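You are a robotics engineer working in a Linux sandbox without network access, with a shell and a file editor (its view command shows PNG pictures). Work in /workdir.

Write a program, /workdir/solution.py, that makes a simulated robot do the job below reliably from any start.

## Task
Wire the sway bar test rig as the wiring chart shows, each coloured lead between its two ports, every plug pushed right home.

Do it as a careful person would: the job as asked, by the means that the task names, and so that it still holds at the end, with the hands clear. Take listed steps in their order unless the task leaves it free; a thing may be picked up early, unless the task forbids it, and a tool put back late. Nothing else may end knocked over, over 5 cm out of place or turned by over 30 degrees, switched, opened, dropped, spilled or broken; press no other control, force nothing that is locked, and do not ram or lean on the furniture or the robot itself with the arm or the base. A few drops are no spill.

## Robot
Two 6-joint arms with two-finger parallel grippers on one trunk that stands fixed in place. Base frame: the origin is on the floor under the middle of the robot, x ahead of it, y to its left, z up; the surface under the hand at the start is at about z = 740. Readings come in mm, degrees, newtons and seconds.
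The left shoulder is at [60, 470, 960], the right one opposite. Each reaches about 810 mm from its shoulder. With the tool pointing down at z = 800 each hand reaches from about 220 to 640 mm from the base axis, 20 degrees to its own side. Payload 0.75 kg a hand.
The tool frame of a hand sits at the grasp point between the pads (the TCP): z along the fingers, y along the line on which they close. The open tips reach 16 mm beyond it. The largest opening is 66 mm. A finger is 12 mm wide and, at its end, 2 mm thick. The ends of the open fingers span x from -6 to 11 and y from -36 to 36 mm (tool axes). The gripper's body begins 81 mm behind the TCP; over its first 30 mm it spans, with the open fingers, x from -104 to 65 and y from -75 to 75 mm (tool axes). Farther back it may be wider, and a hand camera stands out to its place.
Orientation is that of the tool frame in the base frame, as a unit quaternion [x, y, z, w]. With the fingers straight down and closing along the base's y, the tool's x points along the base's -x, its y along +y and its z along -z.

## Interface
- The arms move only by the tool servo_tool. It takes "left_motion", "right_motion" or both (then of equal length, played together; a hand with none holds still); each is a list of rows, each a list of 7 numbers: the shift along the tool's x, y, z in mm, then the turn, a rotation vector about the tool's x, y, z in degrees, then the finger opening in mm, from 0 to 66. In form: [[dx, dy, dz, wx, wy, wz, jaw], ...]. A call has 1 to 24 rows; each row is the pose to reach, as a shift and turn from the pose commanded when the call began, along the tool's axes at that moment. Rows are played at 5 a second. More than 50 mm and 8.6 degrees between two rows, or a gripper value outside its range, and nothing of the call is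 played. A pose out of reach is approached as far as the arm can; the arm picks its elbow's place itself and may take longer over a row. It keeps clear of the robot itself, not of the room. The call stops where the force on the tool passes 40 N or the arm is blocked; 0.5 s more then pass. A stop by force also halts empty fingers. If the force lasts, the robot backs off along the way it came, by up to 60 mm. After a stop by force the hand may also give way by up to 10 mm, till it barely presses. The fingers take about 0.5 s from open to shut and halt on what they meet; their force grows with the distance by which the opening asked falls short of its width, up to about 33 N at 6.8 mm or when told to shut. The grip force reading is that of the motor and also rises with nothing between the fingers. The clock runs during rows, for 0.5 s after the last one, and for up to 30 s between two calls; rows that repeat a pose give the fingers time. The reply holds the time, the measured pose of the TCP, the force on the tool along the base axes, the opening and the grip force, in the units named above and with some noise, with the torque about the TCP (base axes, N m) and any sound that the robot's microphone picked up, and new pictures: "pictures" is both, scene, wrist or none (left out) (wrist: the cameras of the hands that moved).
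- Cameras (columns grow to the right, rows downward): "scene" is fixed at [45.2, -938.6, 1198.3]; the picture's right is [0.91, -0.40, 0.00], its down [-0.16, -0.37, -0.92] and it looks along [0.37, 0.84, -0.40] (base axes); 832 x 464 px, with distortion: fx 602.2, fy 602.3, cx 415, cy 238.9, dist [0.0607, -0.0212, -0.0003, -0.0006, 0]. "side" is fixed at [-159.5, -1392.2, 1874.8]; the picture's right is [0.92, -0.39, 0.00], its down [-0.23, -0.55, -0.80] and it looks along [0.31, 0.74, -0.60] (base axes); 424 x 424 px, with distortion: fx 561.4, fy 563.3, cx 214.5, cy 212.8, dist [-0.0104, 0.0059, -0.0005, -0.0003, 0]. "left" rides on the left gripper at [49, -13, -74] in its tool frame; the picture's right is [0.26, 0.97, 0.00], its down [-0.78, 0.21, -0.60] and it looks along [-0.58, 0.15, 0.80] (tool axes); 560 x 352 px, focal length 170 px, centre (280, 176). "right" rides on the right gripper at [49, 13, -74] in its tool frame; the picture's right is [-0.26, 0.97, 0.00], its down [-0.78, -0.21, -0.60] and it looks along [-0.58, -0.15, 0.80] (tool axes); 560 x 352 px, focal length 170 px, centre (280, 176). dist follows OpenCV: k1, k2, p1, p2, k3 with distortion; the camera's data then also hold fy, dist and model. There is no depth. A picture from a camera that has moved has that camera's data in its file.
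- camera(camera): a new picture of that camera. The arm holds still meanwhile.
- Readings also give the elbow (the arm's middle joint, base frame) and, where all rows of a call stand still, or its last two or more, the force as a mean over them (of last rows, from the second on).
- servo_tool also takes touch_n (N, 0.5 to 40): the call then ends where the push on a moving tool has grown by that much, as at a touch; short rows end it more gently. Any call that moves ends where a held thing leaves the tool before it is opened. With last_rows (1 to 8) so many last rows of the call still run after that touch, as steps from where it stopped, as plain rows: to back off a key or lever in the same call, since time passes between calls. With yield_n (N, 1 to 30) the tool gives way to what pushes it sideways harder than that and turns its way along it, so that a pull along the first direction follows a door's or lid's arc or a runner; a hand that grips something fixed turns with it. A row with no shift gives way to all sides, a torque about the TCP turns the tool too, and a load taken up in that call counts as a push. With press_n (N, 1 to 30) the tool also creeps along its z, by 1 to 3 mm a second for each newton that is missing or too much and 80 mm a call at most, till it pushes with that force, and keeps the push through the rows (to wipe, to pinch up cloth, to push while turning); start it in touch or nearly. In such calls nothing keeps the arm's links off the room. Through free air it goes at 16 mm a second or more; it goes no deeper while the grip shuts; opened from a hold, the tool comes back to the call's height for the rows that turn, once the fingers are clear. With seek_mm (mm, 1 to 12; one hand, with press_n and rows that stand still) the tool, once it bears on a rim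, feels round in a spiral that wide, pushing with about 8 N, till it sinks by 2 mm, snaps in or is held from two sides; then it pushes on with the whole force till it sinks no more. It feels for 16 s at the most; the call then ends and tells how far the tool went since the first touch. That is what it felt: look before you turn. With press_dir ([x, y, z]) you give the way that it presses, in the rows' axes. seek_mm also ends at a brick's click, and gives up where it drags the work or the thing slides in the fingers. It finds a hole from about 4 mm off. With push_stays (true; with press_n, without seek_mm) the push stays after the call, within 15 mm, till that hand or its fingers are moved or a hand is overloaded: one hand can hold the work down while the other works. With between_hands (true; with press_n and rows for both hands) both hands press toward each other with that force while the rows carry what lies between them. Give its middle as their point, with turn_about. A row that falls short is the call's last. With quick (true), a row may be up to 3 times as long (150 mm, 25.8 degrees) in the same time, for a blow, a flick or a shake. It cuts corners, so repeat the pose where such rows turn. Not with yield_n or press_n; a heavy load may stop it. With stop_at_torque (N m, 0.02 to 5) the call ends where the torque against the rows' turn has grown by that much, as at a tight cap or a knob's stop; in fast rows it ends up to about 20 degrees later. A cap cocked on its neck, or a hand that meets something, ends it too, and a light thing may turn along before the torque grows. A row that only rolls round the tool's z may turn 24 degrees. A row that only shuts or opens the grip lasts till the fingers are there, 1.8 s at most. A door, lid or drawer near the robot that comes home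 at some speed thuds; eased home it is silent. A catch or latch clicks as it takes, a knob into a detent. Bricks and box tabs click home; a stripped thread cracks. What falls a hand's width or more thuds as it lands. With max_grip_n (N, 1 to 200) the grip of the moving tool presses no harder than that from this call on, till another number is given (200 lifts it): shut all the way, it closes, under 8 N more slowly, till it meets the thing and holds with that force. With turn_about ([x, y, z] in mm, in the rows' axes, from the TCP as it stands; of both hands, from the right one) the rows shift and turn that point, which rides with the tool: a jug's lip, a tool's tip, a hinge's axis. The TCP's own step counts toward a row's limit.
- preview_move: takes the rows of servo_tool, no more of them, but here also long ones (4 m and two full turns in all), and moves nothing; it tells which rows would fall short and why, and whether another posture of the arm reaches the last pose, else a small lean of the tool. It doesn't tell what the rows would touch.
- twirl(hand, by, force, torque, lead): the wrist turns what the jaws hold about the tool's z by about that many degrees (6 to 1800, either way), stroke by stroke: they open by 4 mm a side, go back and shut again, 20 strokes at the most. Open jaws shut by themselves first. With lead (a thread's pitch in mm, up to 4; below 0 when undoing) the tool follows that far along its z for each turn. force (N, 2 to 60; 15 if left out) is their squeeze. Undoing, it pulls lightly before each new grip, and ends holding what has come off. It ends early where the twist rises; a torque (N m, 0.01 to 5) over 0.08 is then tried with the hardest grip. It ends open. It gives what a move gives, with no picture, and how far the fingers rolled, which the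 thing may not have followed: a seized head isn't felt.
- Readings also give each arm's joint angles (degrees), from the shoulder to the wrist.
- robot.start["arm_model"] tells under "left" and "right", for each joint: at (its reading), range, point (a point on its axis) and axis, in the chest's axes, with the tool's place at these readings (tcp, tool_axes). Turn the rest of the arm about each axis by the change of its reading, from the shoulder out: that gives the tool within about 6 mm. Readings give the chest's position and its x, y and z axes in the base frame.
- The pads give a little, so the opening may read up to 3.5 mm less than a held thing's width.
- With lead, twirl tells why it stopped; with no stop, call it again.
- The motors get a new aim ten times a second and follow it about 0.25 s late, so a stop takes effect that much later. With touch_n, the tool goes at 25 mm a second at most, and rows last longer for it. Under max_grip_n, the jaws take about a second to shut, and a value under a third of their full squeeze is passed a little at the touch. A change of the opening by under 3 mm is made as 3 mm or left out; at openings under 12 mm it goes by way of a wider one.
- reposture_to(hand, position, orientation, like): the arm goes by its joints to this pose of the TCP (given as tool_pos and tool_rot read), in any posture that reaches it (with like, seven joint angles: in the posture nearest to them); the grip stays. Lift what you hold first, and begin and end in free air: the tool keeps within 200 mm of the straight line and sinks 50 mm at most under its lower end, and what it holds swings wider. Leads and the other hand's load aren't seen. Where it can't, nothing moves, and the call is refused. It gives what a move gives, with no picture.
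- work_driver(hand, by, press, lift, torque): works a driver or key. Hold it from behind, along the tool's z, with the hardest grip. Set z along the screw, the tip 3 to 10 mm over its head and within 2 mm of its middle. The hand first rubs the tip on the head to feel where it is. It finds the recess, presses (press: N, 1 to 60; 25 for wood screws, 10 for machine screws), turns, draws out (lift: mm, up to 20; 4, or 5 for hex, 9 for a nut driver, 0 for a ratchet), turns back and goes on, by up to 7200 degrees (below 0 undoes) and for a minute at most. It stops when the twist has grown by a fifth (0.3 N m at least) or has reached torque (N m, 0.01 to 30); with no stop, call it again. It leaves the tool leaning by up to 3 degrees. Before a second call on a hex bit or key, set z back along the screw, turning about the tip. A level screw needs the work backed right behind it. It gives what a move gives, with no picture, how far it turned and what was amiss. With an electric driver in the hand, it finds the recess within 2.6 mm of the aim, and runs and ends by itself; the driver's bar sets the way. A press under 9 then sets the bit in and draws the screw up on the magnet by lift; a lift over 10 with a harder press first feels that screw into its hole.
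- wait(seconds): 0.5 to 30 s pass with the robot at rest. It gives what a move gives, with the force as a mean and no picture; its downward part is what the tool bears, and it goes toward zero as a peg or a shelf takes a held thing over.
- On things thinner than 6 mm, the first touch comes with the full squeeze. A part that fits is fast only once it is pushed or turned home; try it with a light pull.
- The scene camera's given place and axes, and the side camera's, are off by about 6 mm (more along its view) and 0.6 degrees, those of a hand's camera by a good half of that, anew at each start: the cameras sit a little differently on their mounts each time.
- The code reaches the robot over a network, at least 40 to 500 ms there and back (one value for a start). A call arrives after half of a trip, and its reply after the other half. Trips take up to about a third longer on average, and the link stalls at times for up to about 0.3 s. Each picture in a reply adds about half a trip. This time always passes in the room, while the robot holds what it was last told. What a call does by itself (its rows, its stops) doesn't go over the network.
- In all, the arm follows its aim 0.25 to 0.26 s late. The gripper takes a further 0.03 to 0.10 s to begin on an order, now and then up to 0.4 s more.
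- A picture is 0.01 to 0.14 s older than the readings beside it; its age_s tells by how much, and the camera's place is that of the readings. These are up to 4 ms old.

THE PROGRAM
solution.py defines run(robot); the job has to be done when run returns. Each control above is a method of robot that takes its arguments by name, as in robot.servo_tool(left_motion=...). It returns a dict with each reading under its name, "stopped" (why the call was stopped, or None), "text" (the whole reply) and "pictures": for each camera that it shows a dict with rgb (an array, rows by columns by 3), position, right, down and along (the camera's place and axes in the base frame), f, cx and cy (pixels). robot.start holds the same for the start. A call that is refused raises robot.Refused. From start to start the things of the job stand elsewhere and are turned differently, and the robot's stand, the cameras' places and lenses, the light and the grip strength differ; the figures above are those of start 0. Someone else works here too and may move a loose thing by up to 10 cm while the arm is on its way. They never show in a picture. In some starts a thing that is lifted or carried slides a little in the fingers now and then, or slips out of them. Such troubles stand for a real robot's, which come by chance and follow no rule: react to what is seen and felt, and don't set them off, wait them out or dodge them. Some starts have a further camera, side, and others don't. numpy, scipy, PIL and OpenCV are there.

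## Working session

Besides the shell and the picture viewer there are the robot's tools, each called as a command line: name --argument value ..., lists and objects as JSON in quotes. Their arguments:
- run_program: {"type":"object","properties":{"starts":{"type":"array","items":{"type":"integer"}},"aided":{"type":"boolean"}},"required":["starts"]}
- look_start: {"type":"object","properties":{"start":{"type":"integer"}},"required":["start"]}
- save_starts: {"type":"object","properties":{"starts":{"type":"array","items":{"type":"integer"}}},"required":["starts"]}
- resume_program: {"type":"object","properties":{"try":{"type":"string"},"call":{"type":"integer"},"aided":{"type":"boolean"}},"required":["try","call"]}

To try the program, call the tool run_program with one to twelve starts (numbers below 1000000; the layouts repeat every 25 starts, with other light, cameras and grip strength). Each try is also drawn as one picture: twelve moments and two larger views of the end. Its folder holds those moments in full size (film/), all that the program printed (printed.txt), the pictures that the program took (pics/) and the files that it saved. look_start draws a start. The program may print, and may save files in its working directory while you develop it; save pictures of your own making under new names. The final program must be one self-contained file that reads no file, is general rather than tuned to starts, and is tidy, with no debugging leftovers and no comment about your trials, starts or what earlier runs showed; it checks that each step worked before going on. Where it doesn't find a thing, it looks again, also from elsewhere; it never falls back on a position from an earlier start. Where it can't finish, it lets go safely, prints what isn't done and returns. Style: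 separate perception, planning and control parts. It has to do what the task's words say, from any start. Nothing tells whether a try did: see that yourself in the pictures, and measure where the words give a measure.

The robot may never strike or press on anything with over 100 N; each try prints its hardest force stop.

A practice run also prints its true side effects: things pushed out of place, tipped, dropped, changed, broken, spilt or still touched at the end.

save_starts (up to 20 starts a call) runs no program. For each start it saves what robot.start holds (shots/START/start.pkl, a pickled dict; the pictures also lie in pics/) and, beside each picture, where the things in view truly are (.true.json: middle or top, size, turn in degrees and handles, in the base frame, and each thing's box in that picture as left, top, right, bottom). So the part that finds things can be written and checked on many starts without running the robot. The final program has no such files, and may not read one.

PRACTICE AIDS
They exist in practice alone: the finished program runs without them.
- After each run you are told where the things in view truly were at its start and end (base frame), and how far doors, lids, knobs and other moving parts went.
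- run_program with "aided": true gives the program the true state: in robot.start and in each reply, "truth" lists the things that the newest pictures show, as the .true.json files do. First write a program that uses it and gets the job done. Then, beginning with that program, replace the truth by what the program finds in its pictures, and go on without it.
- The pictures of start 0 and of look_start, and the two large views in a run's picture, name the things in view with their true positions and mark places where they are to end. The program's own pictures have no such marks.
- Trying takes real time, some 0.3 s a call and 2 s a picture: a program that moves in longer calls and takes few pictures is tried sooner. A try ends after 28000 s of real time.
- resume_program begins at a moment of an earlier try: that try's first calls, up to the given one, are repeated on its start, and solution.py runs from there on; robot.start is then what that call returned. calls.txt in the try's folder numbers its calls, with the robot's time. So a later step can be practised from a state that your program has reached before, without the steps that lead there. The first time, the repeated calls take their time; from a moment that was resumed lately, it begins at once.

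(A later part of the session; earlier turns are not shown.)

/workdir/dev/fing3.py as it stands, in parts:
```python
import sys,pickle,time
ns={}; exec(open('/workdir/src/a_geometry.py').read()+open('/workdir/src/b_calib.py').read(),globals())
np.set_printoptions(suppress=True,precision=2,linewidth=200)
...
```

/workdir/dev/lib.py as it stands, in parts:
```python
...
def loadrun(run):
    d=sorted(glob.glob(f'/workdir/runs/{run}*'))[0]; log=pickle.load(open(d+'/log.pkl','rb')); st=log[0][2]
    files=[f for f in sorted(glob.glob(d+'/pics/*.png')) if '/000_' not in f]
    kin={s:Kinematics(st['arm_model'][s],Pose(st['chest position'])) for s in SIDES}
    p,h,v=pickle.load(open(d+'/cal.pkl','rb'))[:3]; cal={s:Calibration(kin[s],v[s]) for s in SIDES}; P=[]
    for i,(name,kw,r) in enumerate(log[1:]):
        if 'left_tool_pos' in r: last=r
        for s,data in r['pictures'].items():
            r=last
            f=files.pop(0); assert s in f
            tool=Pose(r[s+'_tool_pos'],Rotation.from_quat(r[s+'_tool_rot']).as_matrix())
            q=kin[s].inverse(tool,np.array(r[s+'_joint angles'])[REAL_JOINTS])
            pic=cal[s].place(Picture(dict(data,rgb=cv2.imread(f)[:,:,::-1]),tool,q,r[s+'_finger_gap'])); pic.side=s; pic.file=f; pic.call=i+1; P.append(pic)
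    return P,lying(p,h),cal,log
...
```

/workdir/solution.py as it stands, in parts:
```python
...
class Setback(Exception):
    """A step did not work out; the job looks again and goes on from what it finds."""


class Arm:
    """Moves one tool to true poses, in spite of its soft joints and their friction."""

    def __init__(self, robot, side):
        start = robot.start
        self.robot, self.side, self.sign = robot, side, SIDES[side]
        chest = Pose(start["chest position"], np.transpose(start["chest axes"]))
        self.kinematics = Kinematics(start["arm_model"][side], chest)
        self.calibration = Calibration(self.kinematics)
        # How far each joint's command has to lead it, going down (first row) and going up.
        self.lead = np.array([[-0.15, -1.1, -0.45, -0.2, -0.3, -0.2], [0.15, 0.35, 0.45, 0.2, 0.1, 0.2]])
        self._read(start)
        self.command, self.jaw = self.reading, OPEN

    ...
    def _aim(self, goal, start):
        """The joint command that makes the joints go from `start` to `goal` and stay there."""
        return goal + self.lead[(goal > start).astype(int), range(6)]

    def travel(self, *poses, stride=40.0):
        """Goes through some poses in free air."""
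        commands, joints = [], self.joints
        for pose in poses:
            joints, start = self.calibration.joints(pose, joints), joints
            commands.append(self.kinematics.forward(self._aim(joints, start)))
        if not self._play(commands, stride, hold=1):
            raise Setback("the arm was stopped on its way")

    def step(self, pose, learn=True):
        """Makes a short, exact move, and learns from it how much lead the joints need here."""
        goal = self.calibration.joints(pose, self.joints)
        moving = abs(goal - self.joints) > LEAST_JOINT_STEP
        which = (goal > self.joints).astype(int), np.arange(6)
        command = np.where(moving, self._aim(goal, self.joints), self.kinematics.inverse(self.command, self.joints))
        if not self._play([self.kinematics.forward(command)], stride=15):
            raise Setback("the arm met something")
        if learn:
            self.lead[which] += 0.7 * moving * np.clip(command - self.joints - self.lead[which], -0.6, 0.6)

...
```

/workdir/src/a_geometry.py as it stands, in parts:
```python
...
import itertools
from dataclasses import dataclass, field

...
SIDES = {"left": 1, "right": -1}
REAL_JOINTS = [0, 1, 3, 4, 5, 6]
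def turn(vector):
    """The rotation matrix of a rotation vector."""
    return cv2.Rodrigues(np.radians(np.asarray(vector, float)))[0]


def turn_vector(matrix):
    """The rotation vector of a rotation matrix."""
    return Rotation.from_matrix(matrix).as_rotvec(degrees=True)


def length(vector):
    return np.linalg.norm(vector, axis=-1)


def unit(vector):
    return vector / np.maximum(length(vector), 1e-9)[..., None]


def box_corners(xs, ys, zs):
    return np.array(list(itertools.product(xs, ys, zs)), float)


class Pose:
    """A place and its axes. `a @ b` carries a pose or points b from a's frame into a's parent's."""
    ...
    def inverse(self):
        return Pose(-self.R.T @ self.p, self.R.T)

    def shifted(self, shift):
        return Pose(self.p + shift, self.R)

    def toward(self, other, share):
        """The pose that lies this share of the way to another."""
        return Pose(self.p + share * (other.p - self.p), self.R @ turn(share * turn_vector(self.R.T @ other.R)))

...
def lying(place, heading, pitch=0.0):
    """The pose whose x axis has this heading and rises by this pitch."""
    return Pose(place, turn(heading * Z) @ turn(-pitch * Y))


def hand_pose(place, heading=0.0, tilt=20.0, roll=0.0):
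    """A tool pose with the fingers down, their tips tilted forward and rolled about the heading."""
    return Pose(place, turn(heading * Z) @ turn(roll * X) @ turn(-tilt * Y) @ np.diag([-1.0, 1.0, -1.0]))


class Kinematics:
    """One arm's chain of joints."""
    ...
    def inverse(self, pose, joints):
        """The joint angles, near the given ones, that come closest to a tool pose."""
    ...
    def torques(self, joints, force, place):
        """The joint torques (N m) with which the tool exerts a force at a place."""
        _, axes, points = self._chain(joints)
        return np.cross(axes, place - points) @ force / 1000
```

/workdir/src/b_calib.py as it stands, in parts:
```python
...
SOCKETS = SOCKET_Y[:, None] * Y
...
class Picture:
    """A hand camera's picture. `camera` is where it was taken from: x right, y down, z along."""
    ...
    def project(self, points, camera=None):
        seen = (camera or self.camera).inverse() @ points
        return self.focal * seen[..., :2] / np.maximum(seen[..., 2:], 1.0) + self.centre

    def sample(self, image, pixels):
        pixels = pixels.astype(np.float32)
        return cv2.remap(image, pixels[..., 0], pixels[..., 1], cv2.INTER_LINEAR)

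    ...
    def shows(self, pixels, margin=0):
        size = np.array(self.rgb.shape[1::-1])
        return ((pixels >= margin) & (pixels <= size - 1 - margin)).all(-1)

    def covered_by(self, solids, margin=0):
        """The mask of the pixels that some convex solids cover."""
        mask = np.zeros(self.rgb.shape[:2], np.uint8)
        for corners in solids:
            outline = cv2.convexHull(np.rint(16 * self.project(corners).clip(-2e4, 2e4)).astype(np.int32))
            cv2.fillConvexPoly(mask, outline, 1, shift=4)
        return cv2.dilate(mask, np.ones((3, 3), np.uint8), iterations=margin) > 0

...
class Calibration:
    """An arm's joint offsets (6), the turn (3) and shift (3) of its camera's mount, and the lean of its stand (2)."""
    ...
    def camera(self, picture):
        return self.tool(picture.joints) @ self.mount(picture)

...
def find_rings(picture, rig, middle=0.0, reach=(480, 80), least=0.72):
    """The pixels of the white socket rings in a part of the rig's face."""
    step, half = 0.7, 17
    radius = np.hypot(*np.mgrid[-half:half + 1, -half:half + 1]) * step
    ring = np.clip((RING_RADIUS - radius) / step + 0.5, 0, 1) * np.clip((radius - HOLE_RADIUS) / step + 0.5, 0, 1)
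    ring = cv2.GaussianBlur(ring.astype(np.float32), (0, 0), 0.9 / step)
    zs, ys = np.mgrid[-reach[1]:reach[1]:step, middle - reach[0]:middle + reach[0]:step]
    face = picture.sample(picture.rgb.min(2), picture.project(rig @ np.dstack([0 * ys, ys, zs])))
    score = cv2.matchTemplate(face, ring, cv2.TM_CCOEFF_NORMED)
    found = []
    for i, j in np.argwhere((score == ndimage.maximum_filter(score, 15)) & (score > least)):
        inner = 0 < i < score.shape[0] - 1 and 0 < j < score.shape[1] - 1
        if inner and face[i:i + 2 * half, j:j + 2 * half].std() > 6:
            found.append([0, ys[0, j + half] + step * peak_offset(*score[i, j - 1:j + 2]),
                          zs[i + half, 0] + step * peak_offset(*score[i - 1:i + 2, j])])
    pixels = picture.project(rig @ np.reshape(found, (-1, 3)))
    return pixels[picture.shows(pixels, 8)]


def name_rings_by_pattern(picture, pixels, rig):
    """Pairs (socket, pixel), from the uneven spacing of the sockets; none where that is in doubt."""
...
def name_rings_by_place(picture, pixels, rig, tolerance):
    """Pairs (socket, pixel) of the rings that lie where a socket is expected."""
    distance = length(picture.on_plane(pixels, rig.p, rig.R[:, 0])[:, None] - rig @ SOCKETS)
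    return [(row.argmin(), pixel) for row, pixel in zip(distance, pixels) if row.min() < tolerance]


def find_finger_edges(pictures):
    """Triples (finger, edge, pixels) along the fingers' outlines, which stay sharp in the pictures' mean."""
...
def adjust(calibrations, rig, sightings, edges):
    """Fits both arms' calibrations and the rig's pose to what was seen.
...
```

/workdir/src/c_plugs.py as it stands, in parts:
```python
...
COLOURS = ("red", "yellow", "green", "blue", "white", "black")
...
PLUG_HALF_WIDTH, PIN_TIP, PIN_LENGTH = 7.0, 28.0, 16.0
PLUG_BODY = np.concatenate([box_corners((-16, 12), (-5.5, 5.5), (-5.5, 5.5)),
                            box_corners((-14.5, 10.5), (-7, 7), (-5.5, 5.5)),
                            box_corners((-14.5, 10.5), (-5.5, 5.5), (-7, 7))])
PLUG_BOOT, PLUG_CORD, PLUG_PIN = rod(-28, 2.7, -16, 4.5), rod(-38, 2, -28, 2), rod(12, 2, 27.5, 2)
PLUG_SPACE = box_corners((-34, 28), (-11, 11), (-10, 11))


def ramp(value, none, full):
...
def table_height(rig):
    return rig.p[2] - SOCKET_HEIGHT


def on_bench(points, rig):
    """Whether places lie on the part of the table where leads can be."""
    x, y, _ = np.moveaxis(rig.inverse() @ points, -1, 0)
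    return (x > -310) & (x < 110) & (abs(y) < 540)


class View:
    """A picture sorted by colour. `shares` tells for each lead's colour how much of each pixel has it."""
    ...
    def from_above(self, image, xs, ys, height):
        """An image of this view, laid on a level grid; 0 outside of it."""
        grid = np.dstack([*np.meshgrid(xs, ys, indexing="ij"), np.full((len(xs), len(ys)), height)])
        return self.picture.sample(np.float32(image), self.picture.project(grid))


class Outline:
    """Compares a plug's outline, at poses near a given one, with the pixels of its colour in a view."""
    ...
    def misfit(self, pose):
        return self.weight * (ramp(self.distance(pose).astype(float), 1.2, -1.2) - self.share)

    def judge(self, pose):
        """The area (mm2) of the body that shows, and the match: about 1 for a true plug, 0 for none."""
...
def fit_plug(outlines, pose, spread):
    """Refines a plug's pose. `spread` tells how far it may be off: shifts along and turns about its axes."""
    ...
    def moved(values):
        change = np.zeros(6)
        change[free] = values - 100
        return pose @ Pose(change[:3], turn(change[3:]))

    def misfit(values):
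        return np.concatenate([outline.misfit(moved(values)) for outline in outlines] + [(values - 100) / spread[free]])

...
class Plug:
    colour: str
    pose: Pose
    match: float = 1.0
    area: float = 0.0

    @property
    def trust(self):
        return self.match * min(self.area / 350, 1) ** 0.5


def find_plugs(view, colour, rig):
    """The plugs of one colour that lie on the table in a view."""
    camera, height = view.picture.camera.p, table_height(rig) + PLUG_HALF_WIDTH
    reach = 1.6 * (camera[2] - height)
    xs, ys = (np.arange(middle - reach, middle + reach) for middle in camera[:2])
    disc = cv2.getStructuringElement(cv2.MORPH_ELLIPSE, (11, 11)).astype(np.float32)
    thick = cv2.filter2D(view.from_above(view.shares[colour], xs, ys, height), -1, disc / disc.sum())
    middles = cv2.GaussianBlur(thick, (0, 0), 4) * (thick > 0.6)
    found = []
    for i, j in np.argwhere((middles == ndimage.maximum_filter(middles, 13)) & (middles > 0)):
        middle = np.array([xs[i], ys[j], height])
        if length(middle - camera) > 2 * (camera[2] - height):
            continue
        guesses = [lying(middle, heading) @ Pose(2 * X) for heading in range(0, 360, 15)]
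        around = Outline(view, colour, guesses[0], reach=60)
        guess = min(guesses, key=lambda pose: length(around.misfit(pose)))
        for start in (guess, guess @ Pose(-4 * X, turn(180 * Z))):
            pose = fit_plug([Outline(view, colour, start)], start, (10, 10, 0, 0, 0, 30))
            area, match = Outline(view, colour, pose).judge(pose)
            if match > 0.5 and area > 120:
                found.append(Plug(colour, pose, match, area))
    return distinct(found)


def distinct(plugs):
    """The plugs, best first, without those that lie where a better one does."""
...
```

```bash
cd /workdir; python3 - <<'EOF'
s=open('src/c_plugs.py').read()
s=s.replace('''    area: float = 0.0

''','''    area: float = 0.0
    clutter: np.ndarray = None

''')
s=s.replace('''                found.append(Plug(colour, pose, match, area))''','''                found.append(Plug(colour, pose, match, area, clutter_around(view, colour, pose)))''')
s=s.replace('''def find_plugs(view, colour, rig):''','''def clutter_around(view, colour, pose):
    """How much of other things shows on a plug and beside it, at AROUND_X by AROUND_Y in its frame."""
    own = view.picture.covered_by([pose @ part for part in (PLUG_BODY, PLUG_BOOT, PLUG_CORD, PLUG_PIN)], 3)
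    others = np.where(own, sum(share for name, share in view.shares.items()
                               if name != colour and {name, colour} != {"white", "black"}), view.things)
    heights = np.where(abs(AROUND_Y) <= PLUG_HALF_WIDTH, PLUG_HALF_WIDTH, -4.0)
    return view.picture.sample(np.float32(others), view.picture.project(pose @ np.dstack([AROUND_X, AROUND_Y, heights])))


def find_plugs(view, colour, rig):''')
s=s.replace('''PLUG_SPACE = box_corners((-34, 28), (-11, 11), (-10, 11))
''','''PLUG_SPACE = box_corners((-34, 28), (-11, 11), (-10, 11))
AROUND_X, AROUND_Y = np.mgrid[-24:17.0, -24:25.0]
''')
s=s.replace('''def on_bench(points, rig):''','''def at_socket(rig, socket, depth=PIN_LENGTH, roll=0.0):
    """The pose of a plug whose pin is so deep in a socket."""
    return rig @ Pose(SOCKETS[socket] + (depth - PIN_TIP) * X, turn(roll * X))


def on_bench(points, rig):''')
s=s.replace("(x > -310) & (x < 110) & (abs(y) < 540)","(x > -290) & (x < 110) & (abs(y) < 540)")
s+='''def find_held(view, colour, pose):
    """The plug between the fingers, which is expected at this pose."""
    for spread in ((2, 0.1, 2, 0, 2, 0.2), (1, 0.3, 1, 0, 1, 0.5)):
        pose = fit_plug([Outline(view, colour, pose)], pose, spread)
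    area, match = Outline(view, colour, pose).judge(pose)
    return Plug(colour, pose, match, area)


def find_seated(view, colour, rig, socket):
    """The plug that sticks in a socket, as far as one shows."""
    outline = Outline(view, colour, at_socket(rig, socket, PIN_LENGTH / 2))
    pose = min((at_socket(rig, socket, depth) for depth in range(0, 22, 2)), key=lambda p: length(outline.misfit(p)))
    pose = fit_plug([outline], pose, (5, 0.3, 0, 0, 0, 0.5))
    area, match = outline.judge(pose)
    return Plug(colour, pose, match, area)


def pin_depth(plug_pose, rig):
    """How far the tip of a plug's pin lies behind the rig's face."""
    return (rig.inverse() @ plug_pose @ (PIN_TIP * X))[0]


'''
open('src/c_plugs.py','w').write(s)
EOF
cat > src/d_plan.py <<'EOF'
# ======================================================================================
# Planning
# ======================================================================================

EASY_POSTURE = np.array([35.0, 25, 90, 0, 65, 35])
COMFORT = np.array([[-70, 120], [-60, 66], [22, 152], [-130, 130], [14, 120], [-165, 165]])
OPEN, PAD_DEPTH, CORD_LENGTH = 66.0, 10.0, 410.0
RIG_SKIN = np.array([[x, y, z] for y in np.arange(-334, 335, 6.0)
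                     for x, z in [(0, z) for z in range(-35, 40, 6)] + [(x, 40) for x in range(0, 91, 10)]])
PLUG_SKIN = np.concatenate([box_corners(range(-16, 13, 4), (-7, 0, 7), (-7, 7)), box_corners(range(-44, -16, 4), (-3, 3), [3])])


def comfortable(joints):
    return ((joints > COMFORT[:, 0]) & (joints < COMFORT[:, 1])).all()


def reaches(calibration, tool):
    """Whether an arm takes a tool pose well clear of its limits."""
    if length(tool @ (-200 * Z) - calibration.kinematics.points[1]) > 630:
        return False
    joints = calibration.joints(tool, EASY_POSTURE)
    return comfortable(joints) and length(calibration.tool(joints).p - tool.p) < 0.5


def clearance(tool, opening, points):
    """About how far the hand stays from some points."""
    local = tool.inverse() @ points
    x, y, z = local.T
    up = 16 - z
    fingers = np.max([-up, abs(x - 2) - np.minimum(6 + 0.36 * up, 28), 0.9 * (abs(y) - opening / 2 - 3 - 0.45 * up)], 0)
    body = np.max([z + 81, abs(x + 20) - 85, abs(y) - 75], 0)
    return np.min([fingers, body, length(local - (49, 0, -74)) - 30])


@dataclass
class Bench:
    """What is known of the work."""

    rig: Pose
    wiring: list = None                          # each socket's colour
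    loose: list = field(default_factory=list)    # the plugs on the table
    filled: set = field(default_factory=set)     # the sockets that hold their plug
    home: set = field(default_factory=set)       # those where it is right home
    failures: Counter = field(default_factory=Counter)

    def obstacles(self, but=None):
        seated = [at_socket(self.rig, socket) @ PLUG_SKIN for socket in self.filled - {but}]
        return np.concatenate([self.rig @ RIG_SKIN, *seated])

    def empty(self, colour):
        return [socket for socket in range(12) if self.wiring[socket] == colour and socket not in self.filled]

    def view(self, picture):
        """A view of the table, without the plugs that stick in the rig."""
        return View(picture, self.rig, [at_socket(self.rig, socket) @ PLUG_SPACE for socket in self.filled])

    def update(self, view):
        """Replaces what was known of the loose plugs in a view by what it shows."""
        picture, loose = view.picture, []
        for colour in filter(self.empty, COLOURS):
            found = find_plugs(view, colour, self.rig)
            for plug in self.loose:
                pixels, offset = picture.project(plug.pose @ PLUG_BODY), picture.camera.p - plug.pose.p
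                in_view = length(offset) < 1.4 * offset[2] and picture.shows(pixels, 10).all()
                if plug.colour == colour and not (in_view and picture.sample(np.float32(view.hidden), pixels[None]).max() == 0):
                    found.append(Plug(colour, plug.pose, 0.98 * plug.match, plug.area, plug.clutter))
            loose += distinct(found)[:len(self.empty(colour))]
        self.loose = distinct(loose)


def plan_look(arm, point, distance=115.0, heading=0.0):
    """A tool pose from which the hand's camera sees a point of the table from high above, or None."""
    for tilt, roll in ((0, 0), (10, 0), (20, 0), (10, 12), (20, 12), (10, 24), (20, 24), (30, 24)):
        axes = hand_pose(point, heading, tilt, -arm.sign * roll)
        tool = axes @ Pose((-8, 0, -distance / -axes.R[2, 2]))
        if reaches(arm.calibration, tool):
            return tool
    return None


@dataclass
class Grip:
    tool: Pose
    opening: float
    cost: float


def grip_pose(plug_pose, rig, tilt, along=-4.0, lift=0.0):
    """The tool pose for a plug's body, with the fingers' ends at least `lift` over the table."""
    tool = plug_pose @ hand_pose(along * X, 0, tilt) @ Pose(-PAD_DEPTH * Z)
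    lowest = (tool @ box_corners((-3, 8), (-8, 8), [16]))[:, 2].min()
    return tool.shifted(max(0, table_height(rig) + lift - lowest) * Z)


def plan_grip(arm, plug, bench):
    """The best grip on a loose plug, or None. Where a cord lies beside it, the fingers stay over that cord."""
    choices = []
    for along, opening in itertools.product((-4, -7, -1, -10, 2), (26, 20)):
        level = abs(AROUND_X - along) <= 8
        on_top = plug.clutter[level & (abs(AROUND_Y) <= 5)].mean()
        beside = plug.clutter[level & (abs(AROUND_Y) > 8) & (abs(AROUND_Y) <= opening / 2 + 3)].mean()
        cost = 10 * on_top + 4 * beside + 0.03 * abs(along + 4) + 0.1 * (opening < 26)
        choices.append((cost, along, opening, 4.0 * (beside > 0.08)))
    obstacles = bench.obstacles()
    for tilt in (20, 10, 30, 0):
        if reaches(arm.calibration, grip_pose(plug.pose, bench.rig, tilt).shifted(10 * Z)):
            for cost, along, opening, lift in sorted(choices):
                tool = grip_pose(plug.pose, bench.rig, tilt, along, lift)
                if min(clearance(tool.shifted(up * Z), opening, obstacles) for up in (0, 15, 30)) > 1.5:
                    return Grip(tool, opening, cost)
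    return None


def plan_roll(arm, socket, held, rig):
    """The least roll about its pin with which an arm brings a held plug home in a socket, or None."""
    for roll in -arm.sign * np.array([0, 8, 16, 22, 28]):
        if reaches(arm.calibration, at_socket(rig, socket, PIN_LENGTH + 8, roll) @ held.inverse()):
            return roll
    return None


def cord_path(one, other):
    """About where the cord between two plugs comes to lie, seen from above."""
    t = np.linspace(0, 1, 40)[:, None]
    for bend in range(20, 320, 15):
        a, b, c, d = one @ (-PIN_TIP * X), one @ (-(PIN_TIP + bend) * X), other @ (-(PIN_TIP + bend) * X), other @ (-PIN_TIP * X)
        path = (1 - t) ** 3 * a + 3 * t * (1 - t) * ((1 - t) * b + t * c) + t ** 3 * d
        if length(np.diff(path, axis=0)).sum() > CORD_LENGTH:
            break
    return path[:, :2]


def hindrance(plug, socket, bench):
    """How much a plug in a socket would get in the way of the loose ones, or drag its twin along."""
    seated = at_socket(bench.rig, socket)
    others = [other for other in bench.loose if other is not plug]
    twins = [other.pose for other in others if other.colour == plug.colour]
    cost = sum(length(twin.p - seated.p) for twin in twins) / 250
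    twins += [at_socket(bench.rig, other) for other in bench.filled if bench.wiring[other] == plug.colour]
    path = cord_path(seated, twins[0]) if twins else (seated @ np.outer(np.arange(-150, -20, 10), X))[:, :2]
    for other in others:
        cost += 4 * np.exp(-(length(other.pose.p - seated @ (-15 * X) + 28 * Z) / 45) ** 4)
        if other.colour != plug.colour:
            cost += np.exp(-(length(path - other.pose.p[:2]).min() / 25) ** 2)
    return cost


@dataclass
class Move:
    """An arm takes a plug to a socket; where it does not reach that, it lays the plug out for the other arm."""

    arm: object
    plug: Plug
    socket: int
    direct: bool
    cost: float


def plan_move(arms, bench, busy):
    """The move that is the surest and hinders the later ones least, or None."""
    moves, rolls = [], {}
    usual = hand_pose(-4 * X) @ Pose(-PAD_DEPTH * Z)
    for arm, plug in itertools.product(arms, bench.loose):
        grip = plan_grip(arm, plug, bench)
        for socket in bench.empty(plug.colour) if grip else ():
            if (arm, socket) not in rolls:
                rolls[arm, socket] = plan_roll(arm, socket, usual.inverse(), bench.rig)
            roll = rolls[arm, socket]
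            cost = grip.cost + hindrance(plug, socket, bench) + (3 if roll is None else abs(roll) / 40)
            cost += 0.2 * (arm is not busy) + 0.5 * bench.failures[plug.colour] + 3 * (1 - plug.trust)
            moves.append(Move(arm, plug, socket, roll is not None, cost))
    return min(moves, key=lambda move: move.cost, default=None)


def plan_spot(arm, taker, held, bench, view, near):
    """Where an arm lays a held plug on bare table so that `taker` can grip it: the tool's pose, or None."""
    xs, ys = np.arange(-70, 71.0, 2) + near[0], np.arange(-110, 111.0, 2) + near[1]
    busy = 1 - view.from_above(~view.hidden * (1 - view.things), xs, ys, table_height(bench.rig) + 2)
    cost = 6 * cv2.GaussianBlur(busy, (0, 0), sigmaX=5, sigmaY=7)
    spots = sorted((cost[i, j] + np.hypot(xs[i] - near[0], ys[j] - near[1]) / 300, xs[i], ys[j])
                   for i in range(0, len(xs), 5) for j in range(0, len(ys), 5))
    obstacles = bench.obstacles()
    for _, x, y in spots:
        pose = lying((x, y, table_height(bench.rig) + PLUG_HALF_WIDTH), 0)
        if all(reaches(taker.calibration, grip_pose(pose, bench.rig, 20).shifted(y * Y)) for y in (-25, 25)):
            for roll in (0, 10, 20):
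                tool = (pose @ Pose((1 + roll / 5) * Z, turn(-arm.sign * roll * X))) @ held.inverse()
                if reaches(arm.calibration, tool) and clearance(tool, 30, obstacles) > 8:
                    return tool
    return None


EOF
cat > src/e_arm.py <<'EOF'
# ======================================================================================
# Control
# ======================================================================================

JOINT_STIFFNESS = np.array([1.45, 5.5, 4.1, 1.27, 2.4, 0.25])  # N m for each degree
LEAST_JOINT_STEP = np.array([0.02, 0.02, 0.02, 0.15, 0.05, 0.15])
PUSH_FORCES = (5, 8, 11, 14, 17, 20, 23, 26, 29, 32)


class Setback(Exception):
    """A step did not work out; the job looks again and goes on from what it finds."""


class Arm:
    """Moves one tool to true poses, in spite of its soft joints and their friction."""

    def __init__(self, robot, side):
        start = robot.start
        self.robot, self.side, self.sign = robot, side, SIDES[side]
        chest = Pose(start["chest position"], np.transpose(start["chest axes"]))
        self.kinematics = Kinematics(start["arm_model"][side], chest)
        self.calibration = Calibration(self.kinematics)
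        # How far each joint's command has to lead it, going down (first row) and going up.
        self.lead = np.array([[-0.15, -1.1, -0.45, -0.2, -0.3, -0.2], [0.15, 0.35, 0.45, 0.2, 0.1, 0.2]])
        self._read(start)
        self.command, self.jaw, self.snapped = self.joints, OPEN, False

    def _read(self, reply):
        side = self.side
        self.reading = Pose(reply[side + "_tool_pos"], Rotation.from_quat(reply[side + "_tool_rot"]).as_matrix())
        self.joints = self.kinematics.inverse(self.reading, np.array(reply[side + "_joint angles"])[REAL_JOINTS])
        self.gap, self.pictures = reply[side + "_finger_gap"], reply.get("pictures")

    @property
    def tool(self):
        return self.calibration.tool(self.joints)

    @property
    def holds(self):
        return self.jaw == 0 and self.gap > 2

    def _play(self, commands, stride=40.0, hold=0, **options):
        """Leads the joints' command through the given ones. Tells whether it got through unstopped."""
        path, forward = [self.command], self.kinematics.forward
        for goal in commands:
            last = path[-1]
            change = forward(last).inverse() @ forward(goal)
            count = int(max(length(change.p) / stride, length(turn_vector(change.R)) / 6.5, abs(goal - last).max() / 12)) + 1
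            path += list(np.linspace(last, goal, count + 1)[1:])
        path = path[1:] + path[-1:] * hold
        for first in range(0, len(path), 24):
            part, origin = path[first:first + 24], forward(self.command).inverse()
            rows = [[*row.p, *turn_vector(row.R), self.jaw] for row in (origin @ forward(joints) for joints in part)]
            reply = self.robot.servo_tool(**{self.side + "_motion": np.array(rows).tolist()}, **options)
            self._read(reply)
            self.snapped |= "snap" in reply["text"]
            if reply["stopped"] or "out of reach" in reply["text"]:
                dbg("STOP", reply["stopped"], [k + str(v) for k, v in reply.items() if "out of reach" in k])
                if not reply["stopped"]:
                    self._reset_command()
                self.command = self.joints
                return False
            self.command = part[-1]
        return True

    def _reset_command(self):
        """Makes the pose that is read the commanded one."""
        reading = self.reading
        self.robot.reposture_to(hand=self.side, position=reading.p.tolist(), like=np.insert(self.joints, 2, 0).tolist(),
                                orientation=Rotation.from_matrix(reading.R).as_quat().tolist())

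    def _aim(self, goal, start):
        """The joint command that makes the joints go from `start` to `goal` and stay there."""
        return goal + self.lead[(goal > start).astype(int), range(6)]

    def travel(self, *poses, stride=40.0):
        """Goes through some poses in free air: straight, except where that would strain the arm."""
        path, last = [self.joints], self.tool
        for pose in poses:
            count = int(length(pose.p - last.p) / (2.8 * stride)) + 1
            for share in np.linspace(0, 1, count + 1)[1:]:
                joints = self.calibration.joints(last.toward(pose, share), EASY_POSTURE)
                if comfortable(joints) or (share == 1 and pose is poses[-1]):
                    path.append(joints)
            last = pose
        if not self._play([self._aim(goal, start) for start, goal in zip(path, path[1:])], stride, hold=1):
            raise Setback("the arm was stopped on its way")

    def step(self, pose, learn=True):
        """Makes a short, exact move, and learns from it how much lead the joints need here."""
        goal = self.calibration.joints(pose, self.joints)
        moving = abs(goal - self.joints) > LEAST_JOINT_STEP
        which = (goal > self.joints).astype(int), np.arange(6)
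        if not self._play([np.where(moving, self._aim(goal, self.joints), self.command)], stride=15):
            raise Setback("the arm met something")
        if learn:
            self.lead[which] += 0.7 * moving * np.clip(self.command - self.joints - self.lead[which], -0.6, 0.6)

    def push(self, pose, force, place):
        """Bears at a pose on what it touches, with the joints wound up for this force at this place."""
        wind = self.kinematics.torques(self.joints, force, place) / JOINT_STIFFNESS
        return self._play([self.calibration.joints(pose, self.joints) + self.lead.mean(0) + wind], stride=8, hold=2)

    def relax(self):
        self._play([self.joints + self.lead.mean(0)], stride=20)

    def set_jaw(self, opening):
        self.jaw = opening
        self._play([self.command], hold=2)

    def look(self):
        self._play([self.command], pictures="wrist")
        return self.calibration.place(Picture(self.pictures[self.side], self.reading, self.joints, self.gap))


def close_on(arm, tool, opening):
    """Lowers the fingers round a plug and shuts them. Tells whether they hold it, and nothing else, by its sides."""
    arm.jaw = opening
    arm.travel(tool.shifted(16 * Z), stride=20)
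    for height in (8, 3, 0):
        arm.step(tool.shifted(height * Z), learn=height > 5)
    dbg("  down err", (tool.inverse() @ arm.tool).p, (arm.tool.p - tool.p)[2])
    if arm.tool.p[2] > tool.p[2] + 6:
        return False
    arm.set_jaw(0)
    dbg("  gap", arm.gap)
    return 12.0 < arm.gap < 14.3


def let_go(arm, opening=22.0):
    """Opens the fingers and draws them off what they held."""
    arm.relax()
    arm.set_jaw(opening)
    away = arm.tool @ Pose(-30 * Z)
    arm.travel(away, away.shifted(40 * Z), stride=20)


def held_pose(tool, plug_pose):
    """A plug's pose in the frame of the tool whose fingers have squared it up."""
    held = tool.inverse() @ plug_pose
    along, across = unit(held.R[:, 0] * [1, 0, 1]), np.sign(held.R[1, 1]) * Y
    return Pose(held.p * [1, 0, 1], np.c_[along, across, np.cross(along, across)])


def bring_in(arm, mouth, held):
    """Brings a held plug's pin to a socket and feels for it. `mouth` is the plug's pose at the first touch."""
    def tool_at(depth):
        return mouth @ Pose(depth * X) @ held.inverse()

    arm.travel(tool_at(-24), stride=20)
    for depth in (-16, -10, -6, -3, -1):
        arm.step(tool_at(depth), learn=-16 < depth < -2)
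    for depth in (1, 3, 5):
        arm.step(tool_at(depth), learn=False)
        tip = mouth.inverse() @ arm.tool @ held @ (PIN_TIP * X) - PIN_TIP * X
        dbg("  creep", depth, tip)
        if depth - tip[0] > 1.2:
            break


def push_home(arm, mouth, held):
    """Pushes a held plug ever harder along its pin, till it snaps in. Returns how deep it went."""
    def tip():
        return mouth.inverse() @ arm.tool @ held @ (PIN_TIP * X) - PIN_TIP * X

    arm.snapped = False
    for force in PUSH_FORCES:
        goal = mouth @ Pose(tip() + X)
        went_on = arm.push(goal @ held.inverse(), force * mouth.R[:, 0], goal @ (PIN_TIP * X))
        depth, aside = tip()[0], length(tip()[1:])
        dbg("  push", force, tip(), "SNAP" * arm.snapped)
        if arm.snapped or not went_on or aside > 5 or (depth < 4 and force >= 17):
            break
    arm.relax()
    return depth


EOF
cat > src/f_job.py <<'EOF'
# ======================================================================================
# The job
# ======================================================================================

RIG_GUESS = lying((545, -100, 775), 0)
FAR_LOOKS = ((400, 60, 900, 0, 50), (390, 130, 900, -5, 45), (400, 0, 890, -10, 50))
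NEAR_LOOKS = ((1.0, 65, 850, -15, 45, 0), (1.0, 70, 805, 15, 20, 0), (0.8, 65, 860, 0, 45, 20), (0.4, 65, 830, 15, 20, 0),
              (0.2, 70, 830, -30, 5, 0), (0.1, 80, 820, 0, 25, -20), (0.0, 65, 860, -15, 45, 0))
CHART_LOOKS = ((0, -30, 290, 62), (-40, 30, 280, 60), (-40, -100, 280, 60), (-80, -30, 250, 60), (-110, -30, 190, 60))


class Job:
    def __init__(self, robot):
        self.arms = [Arm(robot, side) for side in SIDES]
        self.bench, self.busy, self.hand = Bench(RIG_GUESS), None, None

    def other(self, arm):
        return self.arms[1 - self.arms.index(arm)]

    def park(self, arm):
        tool = arm.tool
        arm.jaw = OPEN
        arm.travel(tool.shifted(max(0, 880 - tool.p[2]) * Z), hand_pose((330, 380 * arm.sign, 980), tilt=10))

    def use(self, arm):
        """Clears the table for an arm."""
        if self.busy not in (arm, None):
            self.park(self.busy)
        self.busy = arm

    def look_from(self, arm, place, heading, tilt, roll=0):
        """Takes a picture with the fingers tilted as far toward `tilt` as the arm allows."""
        for less in (0, 8, 16, 24):
            tool = hand_pose(place, heading, tilt - less, roll)
            if reaches(arm.calibration, tool):
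                self.use(arm)
                arm.travel(tool)
                return [arm.look()]
        dbg("unreachable look", arm.side, place)
        return []

    def fit_rig(self, pictures, edges, by_pattern):
        """Fits the rig and the arms to the rings in the pictures. Returns how many each arm has seen."""
        sightings, rig = [], self.bench.rig
        for arm in self.arms:
            for picture in map(arm.calibration.place, pictures[arm]):
                rings = find_rings(picture, rig)
                named = name_rings_by_pattern(picture, rings, rig) if by_pattern else name_rings_by_place(picture, rings, rig, 12)
                sightings += [(arm.side, picture, named)] * bool(named)
        fitted, self.bench.rig = adjust({arm.side: arm.calibration for arm in self.arms}, rig, sightings, edges)
        for arm in self.arms:
            arm.calibration = fitted[arm.side]
        dbg("rings", [(side[0], len(named)) for side, _, named in sightings], self.bench.rig.p, self.bench.rig.heading)
        return [sum(len(named) for side, _, named in sightings if side == arm.side) for arm in self.arms]

    def calibrate(self):
        """Finds the rig, and learns from its rings where each arm's tool and camera truly are."""
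        for arm in self.arms:
            self.park(arm)
        pictures = {arm: [] for arm in self.arms}
        for arm in self.arms:
            for x, y, z, heading, tilt in FAR_LOOKS:
                pictures[arm] += self.look_from(arm, (x, y * arm.sign, z), heading * arm.sign, tilt)
        self.fit_rig(pictures, {}, by_pattern=True)
        rig = self.bench.rig
        for arm in self.arms[::-1]:
            inner, outer = 30 * arm.sign, (rig @ SOCKETS[0 if arm.sign > 0 else 11])[1]
            for share, back, z, heading, tilt, roll in NEAR_LOOKS:
                place = (rig.p[0] - back, inner + share * (outer - inner), z)
                pictures[arm] += self.look_from(arm, place, heading * arm.sign, tilt, roll * arm.sign)
        edges = {arm.side: (pictures[arm][0], find_finger_edges(pictures[arm])) for arm in self.arms}
        self.fit_rig(pictures, edges, by_pattern=False)
        self.fit_rig(pictures, edges, by_pattern=False)
        dbg_cal(self)

    def read_chart(self):
        rig = self.bench.rig
        arm = self.arms[int(rig.p[1] < 0)]
        for *place, tilt in CHART_LOOKS:
            for picture in self.look_from(arm, rig @ place, 0, tilt):
                self.bench.wiring = read_chart(picture, rig)
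            if self.bench.wiring:
                return
        raise Setback("the chart could not be read")

    def look_at(self, arm, point, distance=115.0, heading=0.0):
        """A picture of a point of the table from above, or None where the arm can't get one."""
        tool = plan_look(arm, np.r_[point[:2], table_height(self.bench.rig)], distance, heading)
        if tool is None:
            return None
        self.use(arm)
        arm.jaw = OPEN
        arm.travel(arm.tool.shifted(max(0, 850 - arm.tool.p[2]) * Z), tool)
        return arm.look()

    def survey(self):
        """Looks the table over for the loose plugs."""
        bench = self.bench
        bench.loose = []
        for row, y in enumerate((-330, -150, 20, 170, 340)[::1 if self.busy.sign < 0 else -1]):
            for x in (-160, -70)[::(-1) ** row]:
                point = bench.rig @ (x, y, 0)
                picture = self.look_at(self.arms[int(point[1] < 0)], point, 130)
                if picture:
                    bench.update(bench.view(picture))
        dbg("survey", [(p.colour, p.pose.p[:2].round(), round(p.pose.heading), round(p.trust, 2)) for p in bench.loose])

    def find_again(self, arm, plug):
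        """Looks at a loose plug from right above it, since it may have moved."""
        for _ in range(3):
            picture = self.look_at(arm, plug.pose.p)
            if picture is None:
                break
            self.bench.update(self.bench.view(picture))
            found = [other for other in self.bench.loose if other.colour == plug.colour]
            if not found:
                break
            plug, before = min(found, key=lambda other: length(other.pose.p - plug.pose.p)), plug
            if length(plug.pose.p - before.pose.p) < 25:
                return plug
        raise Setback(f"the {plug.colour} plug was not found again")

    def pick(self, arm, plug):
        """Takes a loose plug up. Returns its pose in the tool's frame."""
        bench = self.bench
        plug = self.find_again(arm, plug)
        grip = plan_grip(arm, plug, bench)
        if grip is None:
            raise Setback(f"the {plug.colour} plug is out of reach")
        arm.jaw = 30
        arm.travel(grip.tool.shifted(80 * Z), grip.tool.shifted(38 * Z))
        found = [other for other in find_plugs(bench.view(arm.look()), plug.colour, bench.rig)
                 if length(other.pose.p - plug.pose.p) < 12]
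        grip = plan_grip(arm, found[0], bench) if found else None
        if grip is None:
            raise Setback(f"the {plug.colour} plug has moved")
        dbg("  plug", found[0].pose.p, found[0].pose.heading, "moved", (plug.pose.inverse() @ found[0].pose).p, found[0].trust,
            "grip", (found[0].pose.inverse() @ grip.tool).p, grip.opening, grip.cost)
        if not close_on(arm, grip.tool, grip.opening):
            let_go(arm, grip.opening)
            raise Setback(f"the {plug.colour} plug was not gripped well")
        bench.loose = [other for other in bench.loose if other is not plug]
        self.hand = plug.colour, held_pose(arm.tool, found[0].pose)
        return self.hand[1]

    def carry(self, arm, tool):
        """Carries a held plug over the others, and clear of those in the rig."""
        rig, start = self.bench.rig, arm.tool
        height, back = rig.p[2] + 50, rig.p[0] - 110
        arm.travel(start.shifted(max(0, rig.p[2] + 25 - start.p[2]) * Z), Pose((min(start.p[0], back), start.p[1], height), start.R),
                   Pose((min(tool.p[0], back), tool.p[1], height), tool.R), tool, stride=30)

    def lay_down(self, arm, taker, near, view):
        colour, held = self.hand
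        tool = plan_spot(arm, taker, held, self.bench, view, near)
        if tool is None:
            raise Setback("no room to lay a plug down")
        self.carry(arm, tool.shifted(25 * Z))
        for height in (10, 4, 0):
            arm.step(tool.shifted(height * Z), learn=height > 5)
        pose, self.hand = arm.tool @ held, None
        let_go(arm, 26)
        self.find_again(arm, Plug(colour, pose))

    def insert(self, arm, socket):
        bench, (colour, held) = self.bench, self.hand
        roll = plan_roll(arm, socket, held, bench.rig)
        if roll is None:
            raise Setback("the socket is out of reach")
        mouth = at_socket(bench.rig, socket, 0, roll)
        self.carry(arm, (mouth @ Pose(-70 * X) @ held.inverse()).shifted(15 * Z))
        seen = find_held(bench.view(arm.look()), colour, arm.tool @ held)
        change = (arm.tool @ held).inverse() @ seen.pose
        dbg("  held", change.p, turn_vector(change.R), "tip", change @ (PIN_TIP * X) - PIN_TIP * X, seen.match, seen.area, "roll", roll)
        if length(change.p) > 5 or seen.match < 0.5:
            raise Setback("the plug has slid in the fingers")
        bring_in(arm, mouth, held)
        depth = push_home(arm, mouth, held)
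        if depth < 7:
            arm.travel(mouth @ Pose(-30 * X) @ held.inverse(), stride=10)
            raise Setback("the pin missed the socket")
        self.hand = None
        self.leave(arm, socket)

    def leave(self, arm, socket):
        """Lets go of a plug in a socket, and sees how deep it sticks."""
        bench, snapped = self.bench, arm.snapped
        let_go(arm)
        depth = self.seen_depth(arm, socket)
        if depth is not None:
            bench.filled.add(socket)
            if snapped:
                bench.home.add(socket)

    def seen_depth(self, arm, socket):
        rig = self.bench.rig
        picture = self.look_at(arm, at_socket(rig, socket).p - 10 * X) or arm.look()
        plug = find_seated(View(picture, rig), self.bench.wiring[socket], rig, socket)
        dbg("  seated", socket, pin_depth(plug.pose, rig), (at_socket(rig, socket).inverse() @ plug.pose).p, plug.match, plug.area)
        return pin_depth(plug.pose, rig) if plug.match > 0.5 else None

    def press_again(self, socket):
        """Grips a plug anew that sticks in its socket, and pushes it home."""
        bench = self.bench
        held = (hand_pose(-4 * X) @ Pose(-PAD_DEPTH * Z)).inverse()
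        rolls = {arm: plan_roll(arm, socket, held, bench.rig) for arm in self.arms}
        arm = min((arm for arm in self.arms if rolls[arm] is not None), key=lambda arm: abs(rolls[arm]))
        depth = self.seen_depth(arm, socket)
        bench.failures[socket] += 1
        if depth is None:
            bench.filled.discard(socket)
            return
        mouth = at_socket(bench.rig, socket, 0, rolls[arm])
        tool = mouth @ Pose(depth * X) @ held.inverse()
        arm.jaw = 24
        arm.travel(tool.shifted(50 * Z))
        close_on(arm, tool, 24)
        push_home(arm, mouth, held_pose(arm.tool, mouth @ Pose(depth * X)))
        self.leave(arm, socket)

    def next_step(self):
        bench = self.bench
        for socket in bench.filled - bench.home:
            if bench.failures[socket] < 3:
                return self.press_again(socket)
        move = plan_move(self.arms, bench, self.busy)
        if move is None:
            return self.survey()
        arm = move.arm
        dbg("MOVE", arm.side, move.plug.colour, move.plug.pose.p, move.socket, move.direct, move.cost)
        bench.failures[move.plug.colour] += 1
        if move.direct:
            self.pick(arm, move.plug)
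            self.insert(arm, move.socket)
        else:
            near = np.array([bench.rig.p[0] - 130, -40 * arm.sign])
            view = bench.view(self.look_at(arm, near * [1, 0]))
            self.pick(arm, move.plug)
            self.lay_down(arm, self.other(arm), near, view)
        bench.failures[move.plug.colour] -= 1

    def recover(self):
        """Frees the busy hand, laying down what it holds."""
        arm = self.busy
        if self.hand and arm.holds:
            near = np.array([self.bench.rig.p[0] - 130, arm.tool.p[1]])
            arm.travel(Pose((near[0], near[1], 840), arm.tool.R), stride=25)
            self.lay_down(arm, arm, near - (40, 0), self.bench.view(arm.look()))
        elif arm.jaw == 0:
            let_go(arm)
        self.hand = None

    def run(self):
        self.calibrate()
        self.read_chart()
        self.survey()
        for _ in range(26):
            if len(self.bench.filled) == 12 and all(self.bench.failures[s] >= 3 for s in self.bench.filled - self.bench.home):
                break
            try:
                self.next_step()
            except Setback as setback:
                dbg("SETBACK", setback)
                try:
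                    self.recover()
                except Setback as setback:
                    dbg("SETBACK2", setback)
                    self.hand = None
                    let_go(self.busy)
        self.park(self.busy)
        print("home", sorted(self.bench.home), "filled", sorted(self.bench.filled - self.bench.home))


def run(robot):
    Job(robot).run()
EOF
cat > src/dbg.py <<'EOF'


# ---- dev only
import pickle as _pickle, time as _time, traceback as _tb
np.set_printoptions(suppress=True, precision=1, linewidth=250, legacy='1.25')
_LINES = []
def dbg(*a):
    f = lambda v: '%.2f' % v if isinstance(v, (float, np.floating)) else str(v)
    _LINES.append('%d ' % (len(SPY.log) - 1) + ' '.join(map(f, a)))
def dbg_cal(job):
    _pickle.dump((job.bench.rig.p, job.bench.rig.heading, {a.side: a.calibration.values for a in job.arms}), open('cal.pkl', 'wb'))
class _Spy:
    def __init__(s, robot): s.r = robot; s.start = robot.start; s.Refused = robot.Refused; s.log = [('start', {}, s.strip(robot.start))]
    def strip(s, rep): return dict(rep, pictures={k: {a: b for a, b in v.items() if a != 'rgb'} for k, v in (rep.get('pictures') or {}).items()})
    def __getattr__(s, name):
        def f(**kw):
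            rep = getattr(s.r, name)(**kw); s.log.append((name, kw, s.strip(rep))); return rep
        return f
_run = run
def run(robot):
    spy = _Spy(robot); globals()['SPY'] = spy; t = _time.time()
    try: _run(spy)
    except Exception: _LINES.append(_tb.format_exc()); print('CRASH', _tb.format_exc()[-200:])
    finally:
        open('dbg.txt', 'w').write('\n'.join(_LINES) + '\n')
        _pickle.dump(spy.log, open('log.pkl', 'wb')); print('calls', len(spy.log), 'clock', spy.log[-1][2].get('clock'), 'real', round(_time.time() - t), 'setbacks', sum('SETBACK' in l for l in _LINES))
EOF
sed -i 's/^from dataclasses import/from collections import Counter\nfrom dataclasses import/' src/a_geometry.py
python3 - <<'EOF'
s=open('/workdir/src/b_calib.py').read()
s=s.replace('''    return pixels[picture.shows(pixels, 8)]''','''    pixels = pixels[picture.shows(pixels, 8)]
    columns, rows = np.rint(pixels).astype(int).T
    return pixels[~picture.covered_by(picture.fingers(), 6)[rows, columns]]''')
open('/workdir/src/b_calib.py','w').write(s)
EOF
mv src/x_collect.py dev/; cat > build.sh <<'EOF'
#!/bin/bash
cd /workdir/src; cat [a-f]_*.py dbg.py > ../solution.py; python3 -c "import ast;ast.parse(open('/workdir/solution.py').read())"
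EOF
chmod +x build.sh; ./build.sh
cat > dev/r0.py <<'EOF'
from lib import *
P,rig,cal,log=loadrun('011_start0')
class A: pass
for side in SIDES:
    a=A(); a.sign=SIDES[side]; a.calibration=cal[side]; s=a.sign
    def tl(place,h,t,r=0): return next((t-l for l in (0,8,16,24) if reaches(a.calibration,hand_pose(place,h,t-l,r))),None)
    print(side,[tl((x,y*s,z),h*s,t) for x,y,z,h,t in FAR_LOOKS])
    inner, outer = 30 * s, (rig @ SOCKETS[0 if s > 0 else 11])[1]
    print([tl((rig.p[0]-b,inner+sh*(outer-inner),z),h*s,t,r*s) for sh,b,z,h,t,r in NEAR_LOOKS])
    print([tl(rig@p,0,t) for *p,t in CHART_LOOKS])
    usual = hand_pose(-4 * X) @ Pose(-PAD_DEPTH * Z); t=time.time()
    print([plan_roll(a,k,usual.inverse(),rig) for k in range(12)],time.time()-t)
    for x in (-160,-70,-22): print([None if (q:=plan_look(a,np.r_[(rig@(x,y,0))[:2],740],130)) is None else tuple(Rotation.from_matrix(q.R@np.diag([-1.,1,-1])).as_euler('ZXY',degrees=True)[1:].round().astype(int).tolist()) for y in (-330,-150,20,85,130,170,340)])
EOF
cd dev; python3 r0.py
```

```text
left [50, 45, 50]
[45, 20, 45, 20, 5, 25, 45]
[None, None, None, None, None]
[np.int64(0), np.int64(0), np.int64(0), np.int64(0), np.int64(-16), None, None, None, None, None, None, None] 0.025672197341918945
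[None, None, (0, -20), (0, 0), (0, 0), (0, 0), (0, 0)]
[None, None, (-12, -20), (0, -20), (0, -10), (0, 0), (0, 0)]
[None, None, (-12, -20), (0, -20), (0, -20), (0, -10), (0, 0)]
right [50, 45, 50]
[29, 20, 45, 20, 5, 25, 45]
[62, 60, 60, 60, 60]
[None, None, None, np.int64(22), np.int64(8), np.int64(0), np.int64(0), np.int64(0), np.int64(0), np.int64(0), np.int64(0), np.int64(0)] 0.0420534610748291
[(0, 0), (0, 0), (0, 0), (0, 0), (0, -10), (0, -20), None]
[(0, 0), (0, 0), (0, 0), (0, -10), (0, -20), (12, -20), None]
[(0, 0), (0, 0), (0, -10), (0, -20), (12, -20), (12, -20), None]
```

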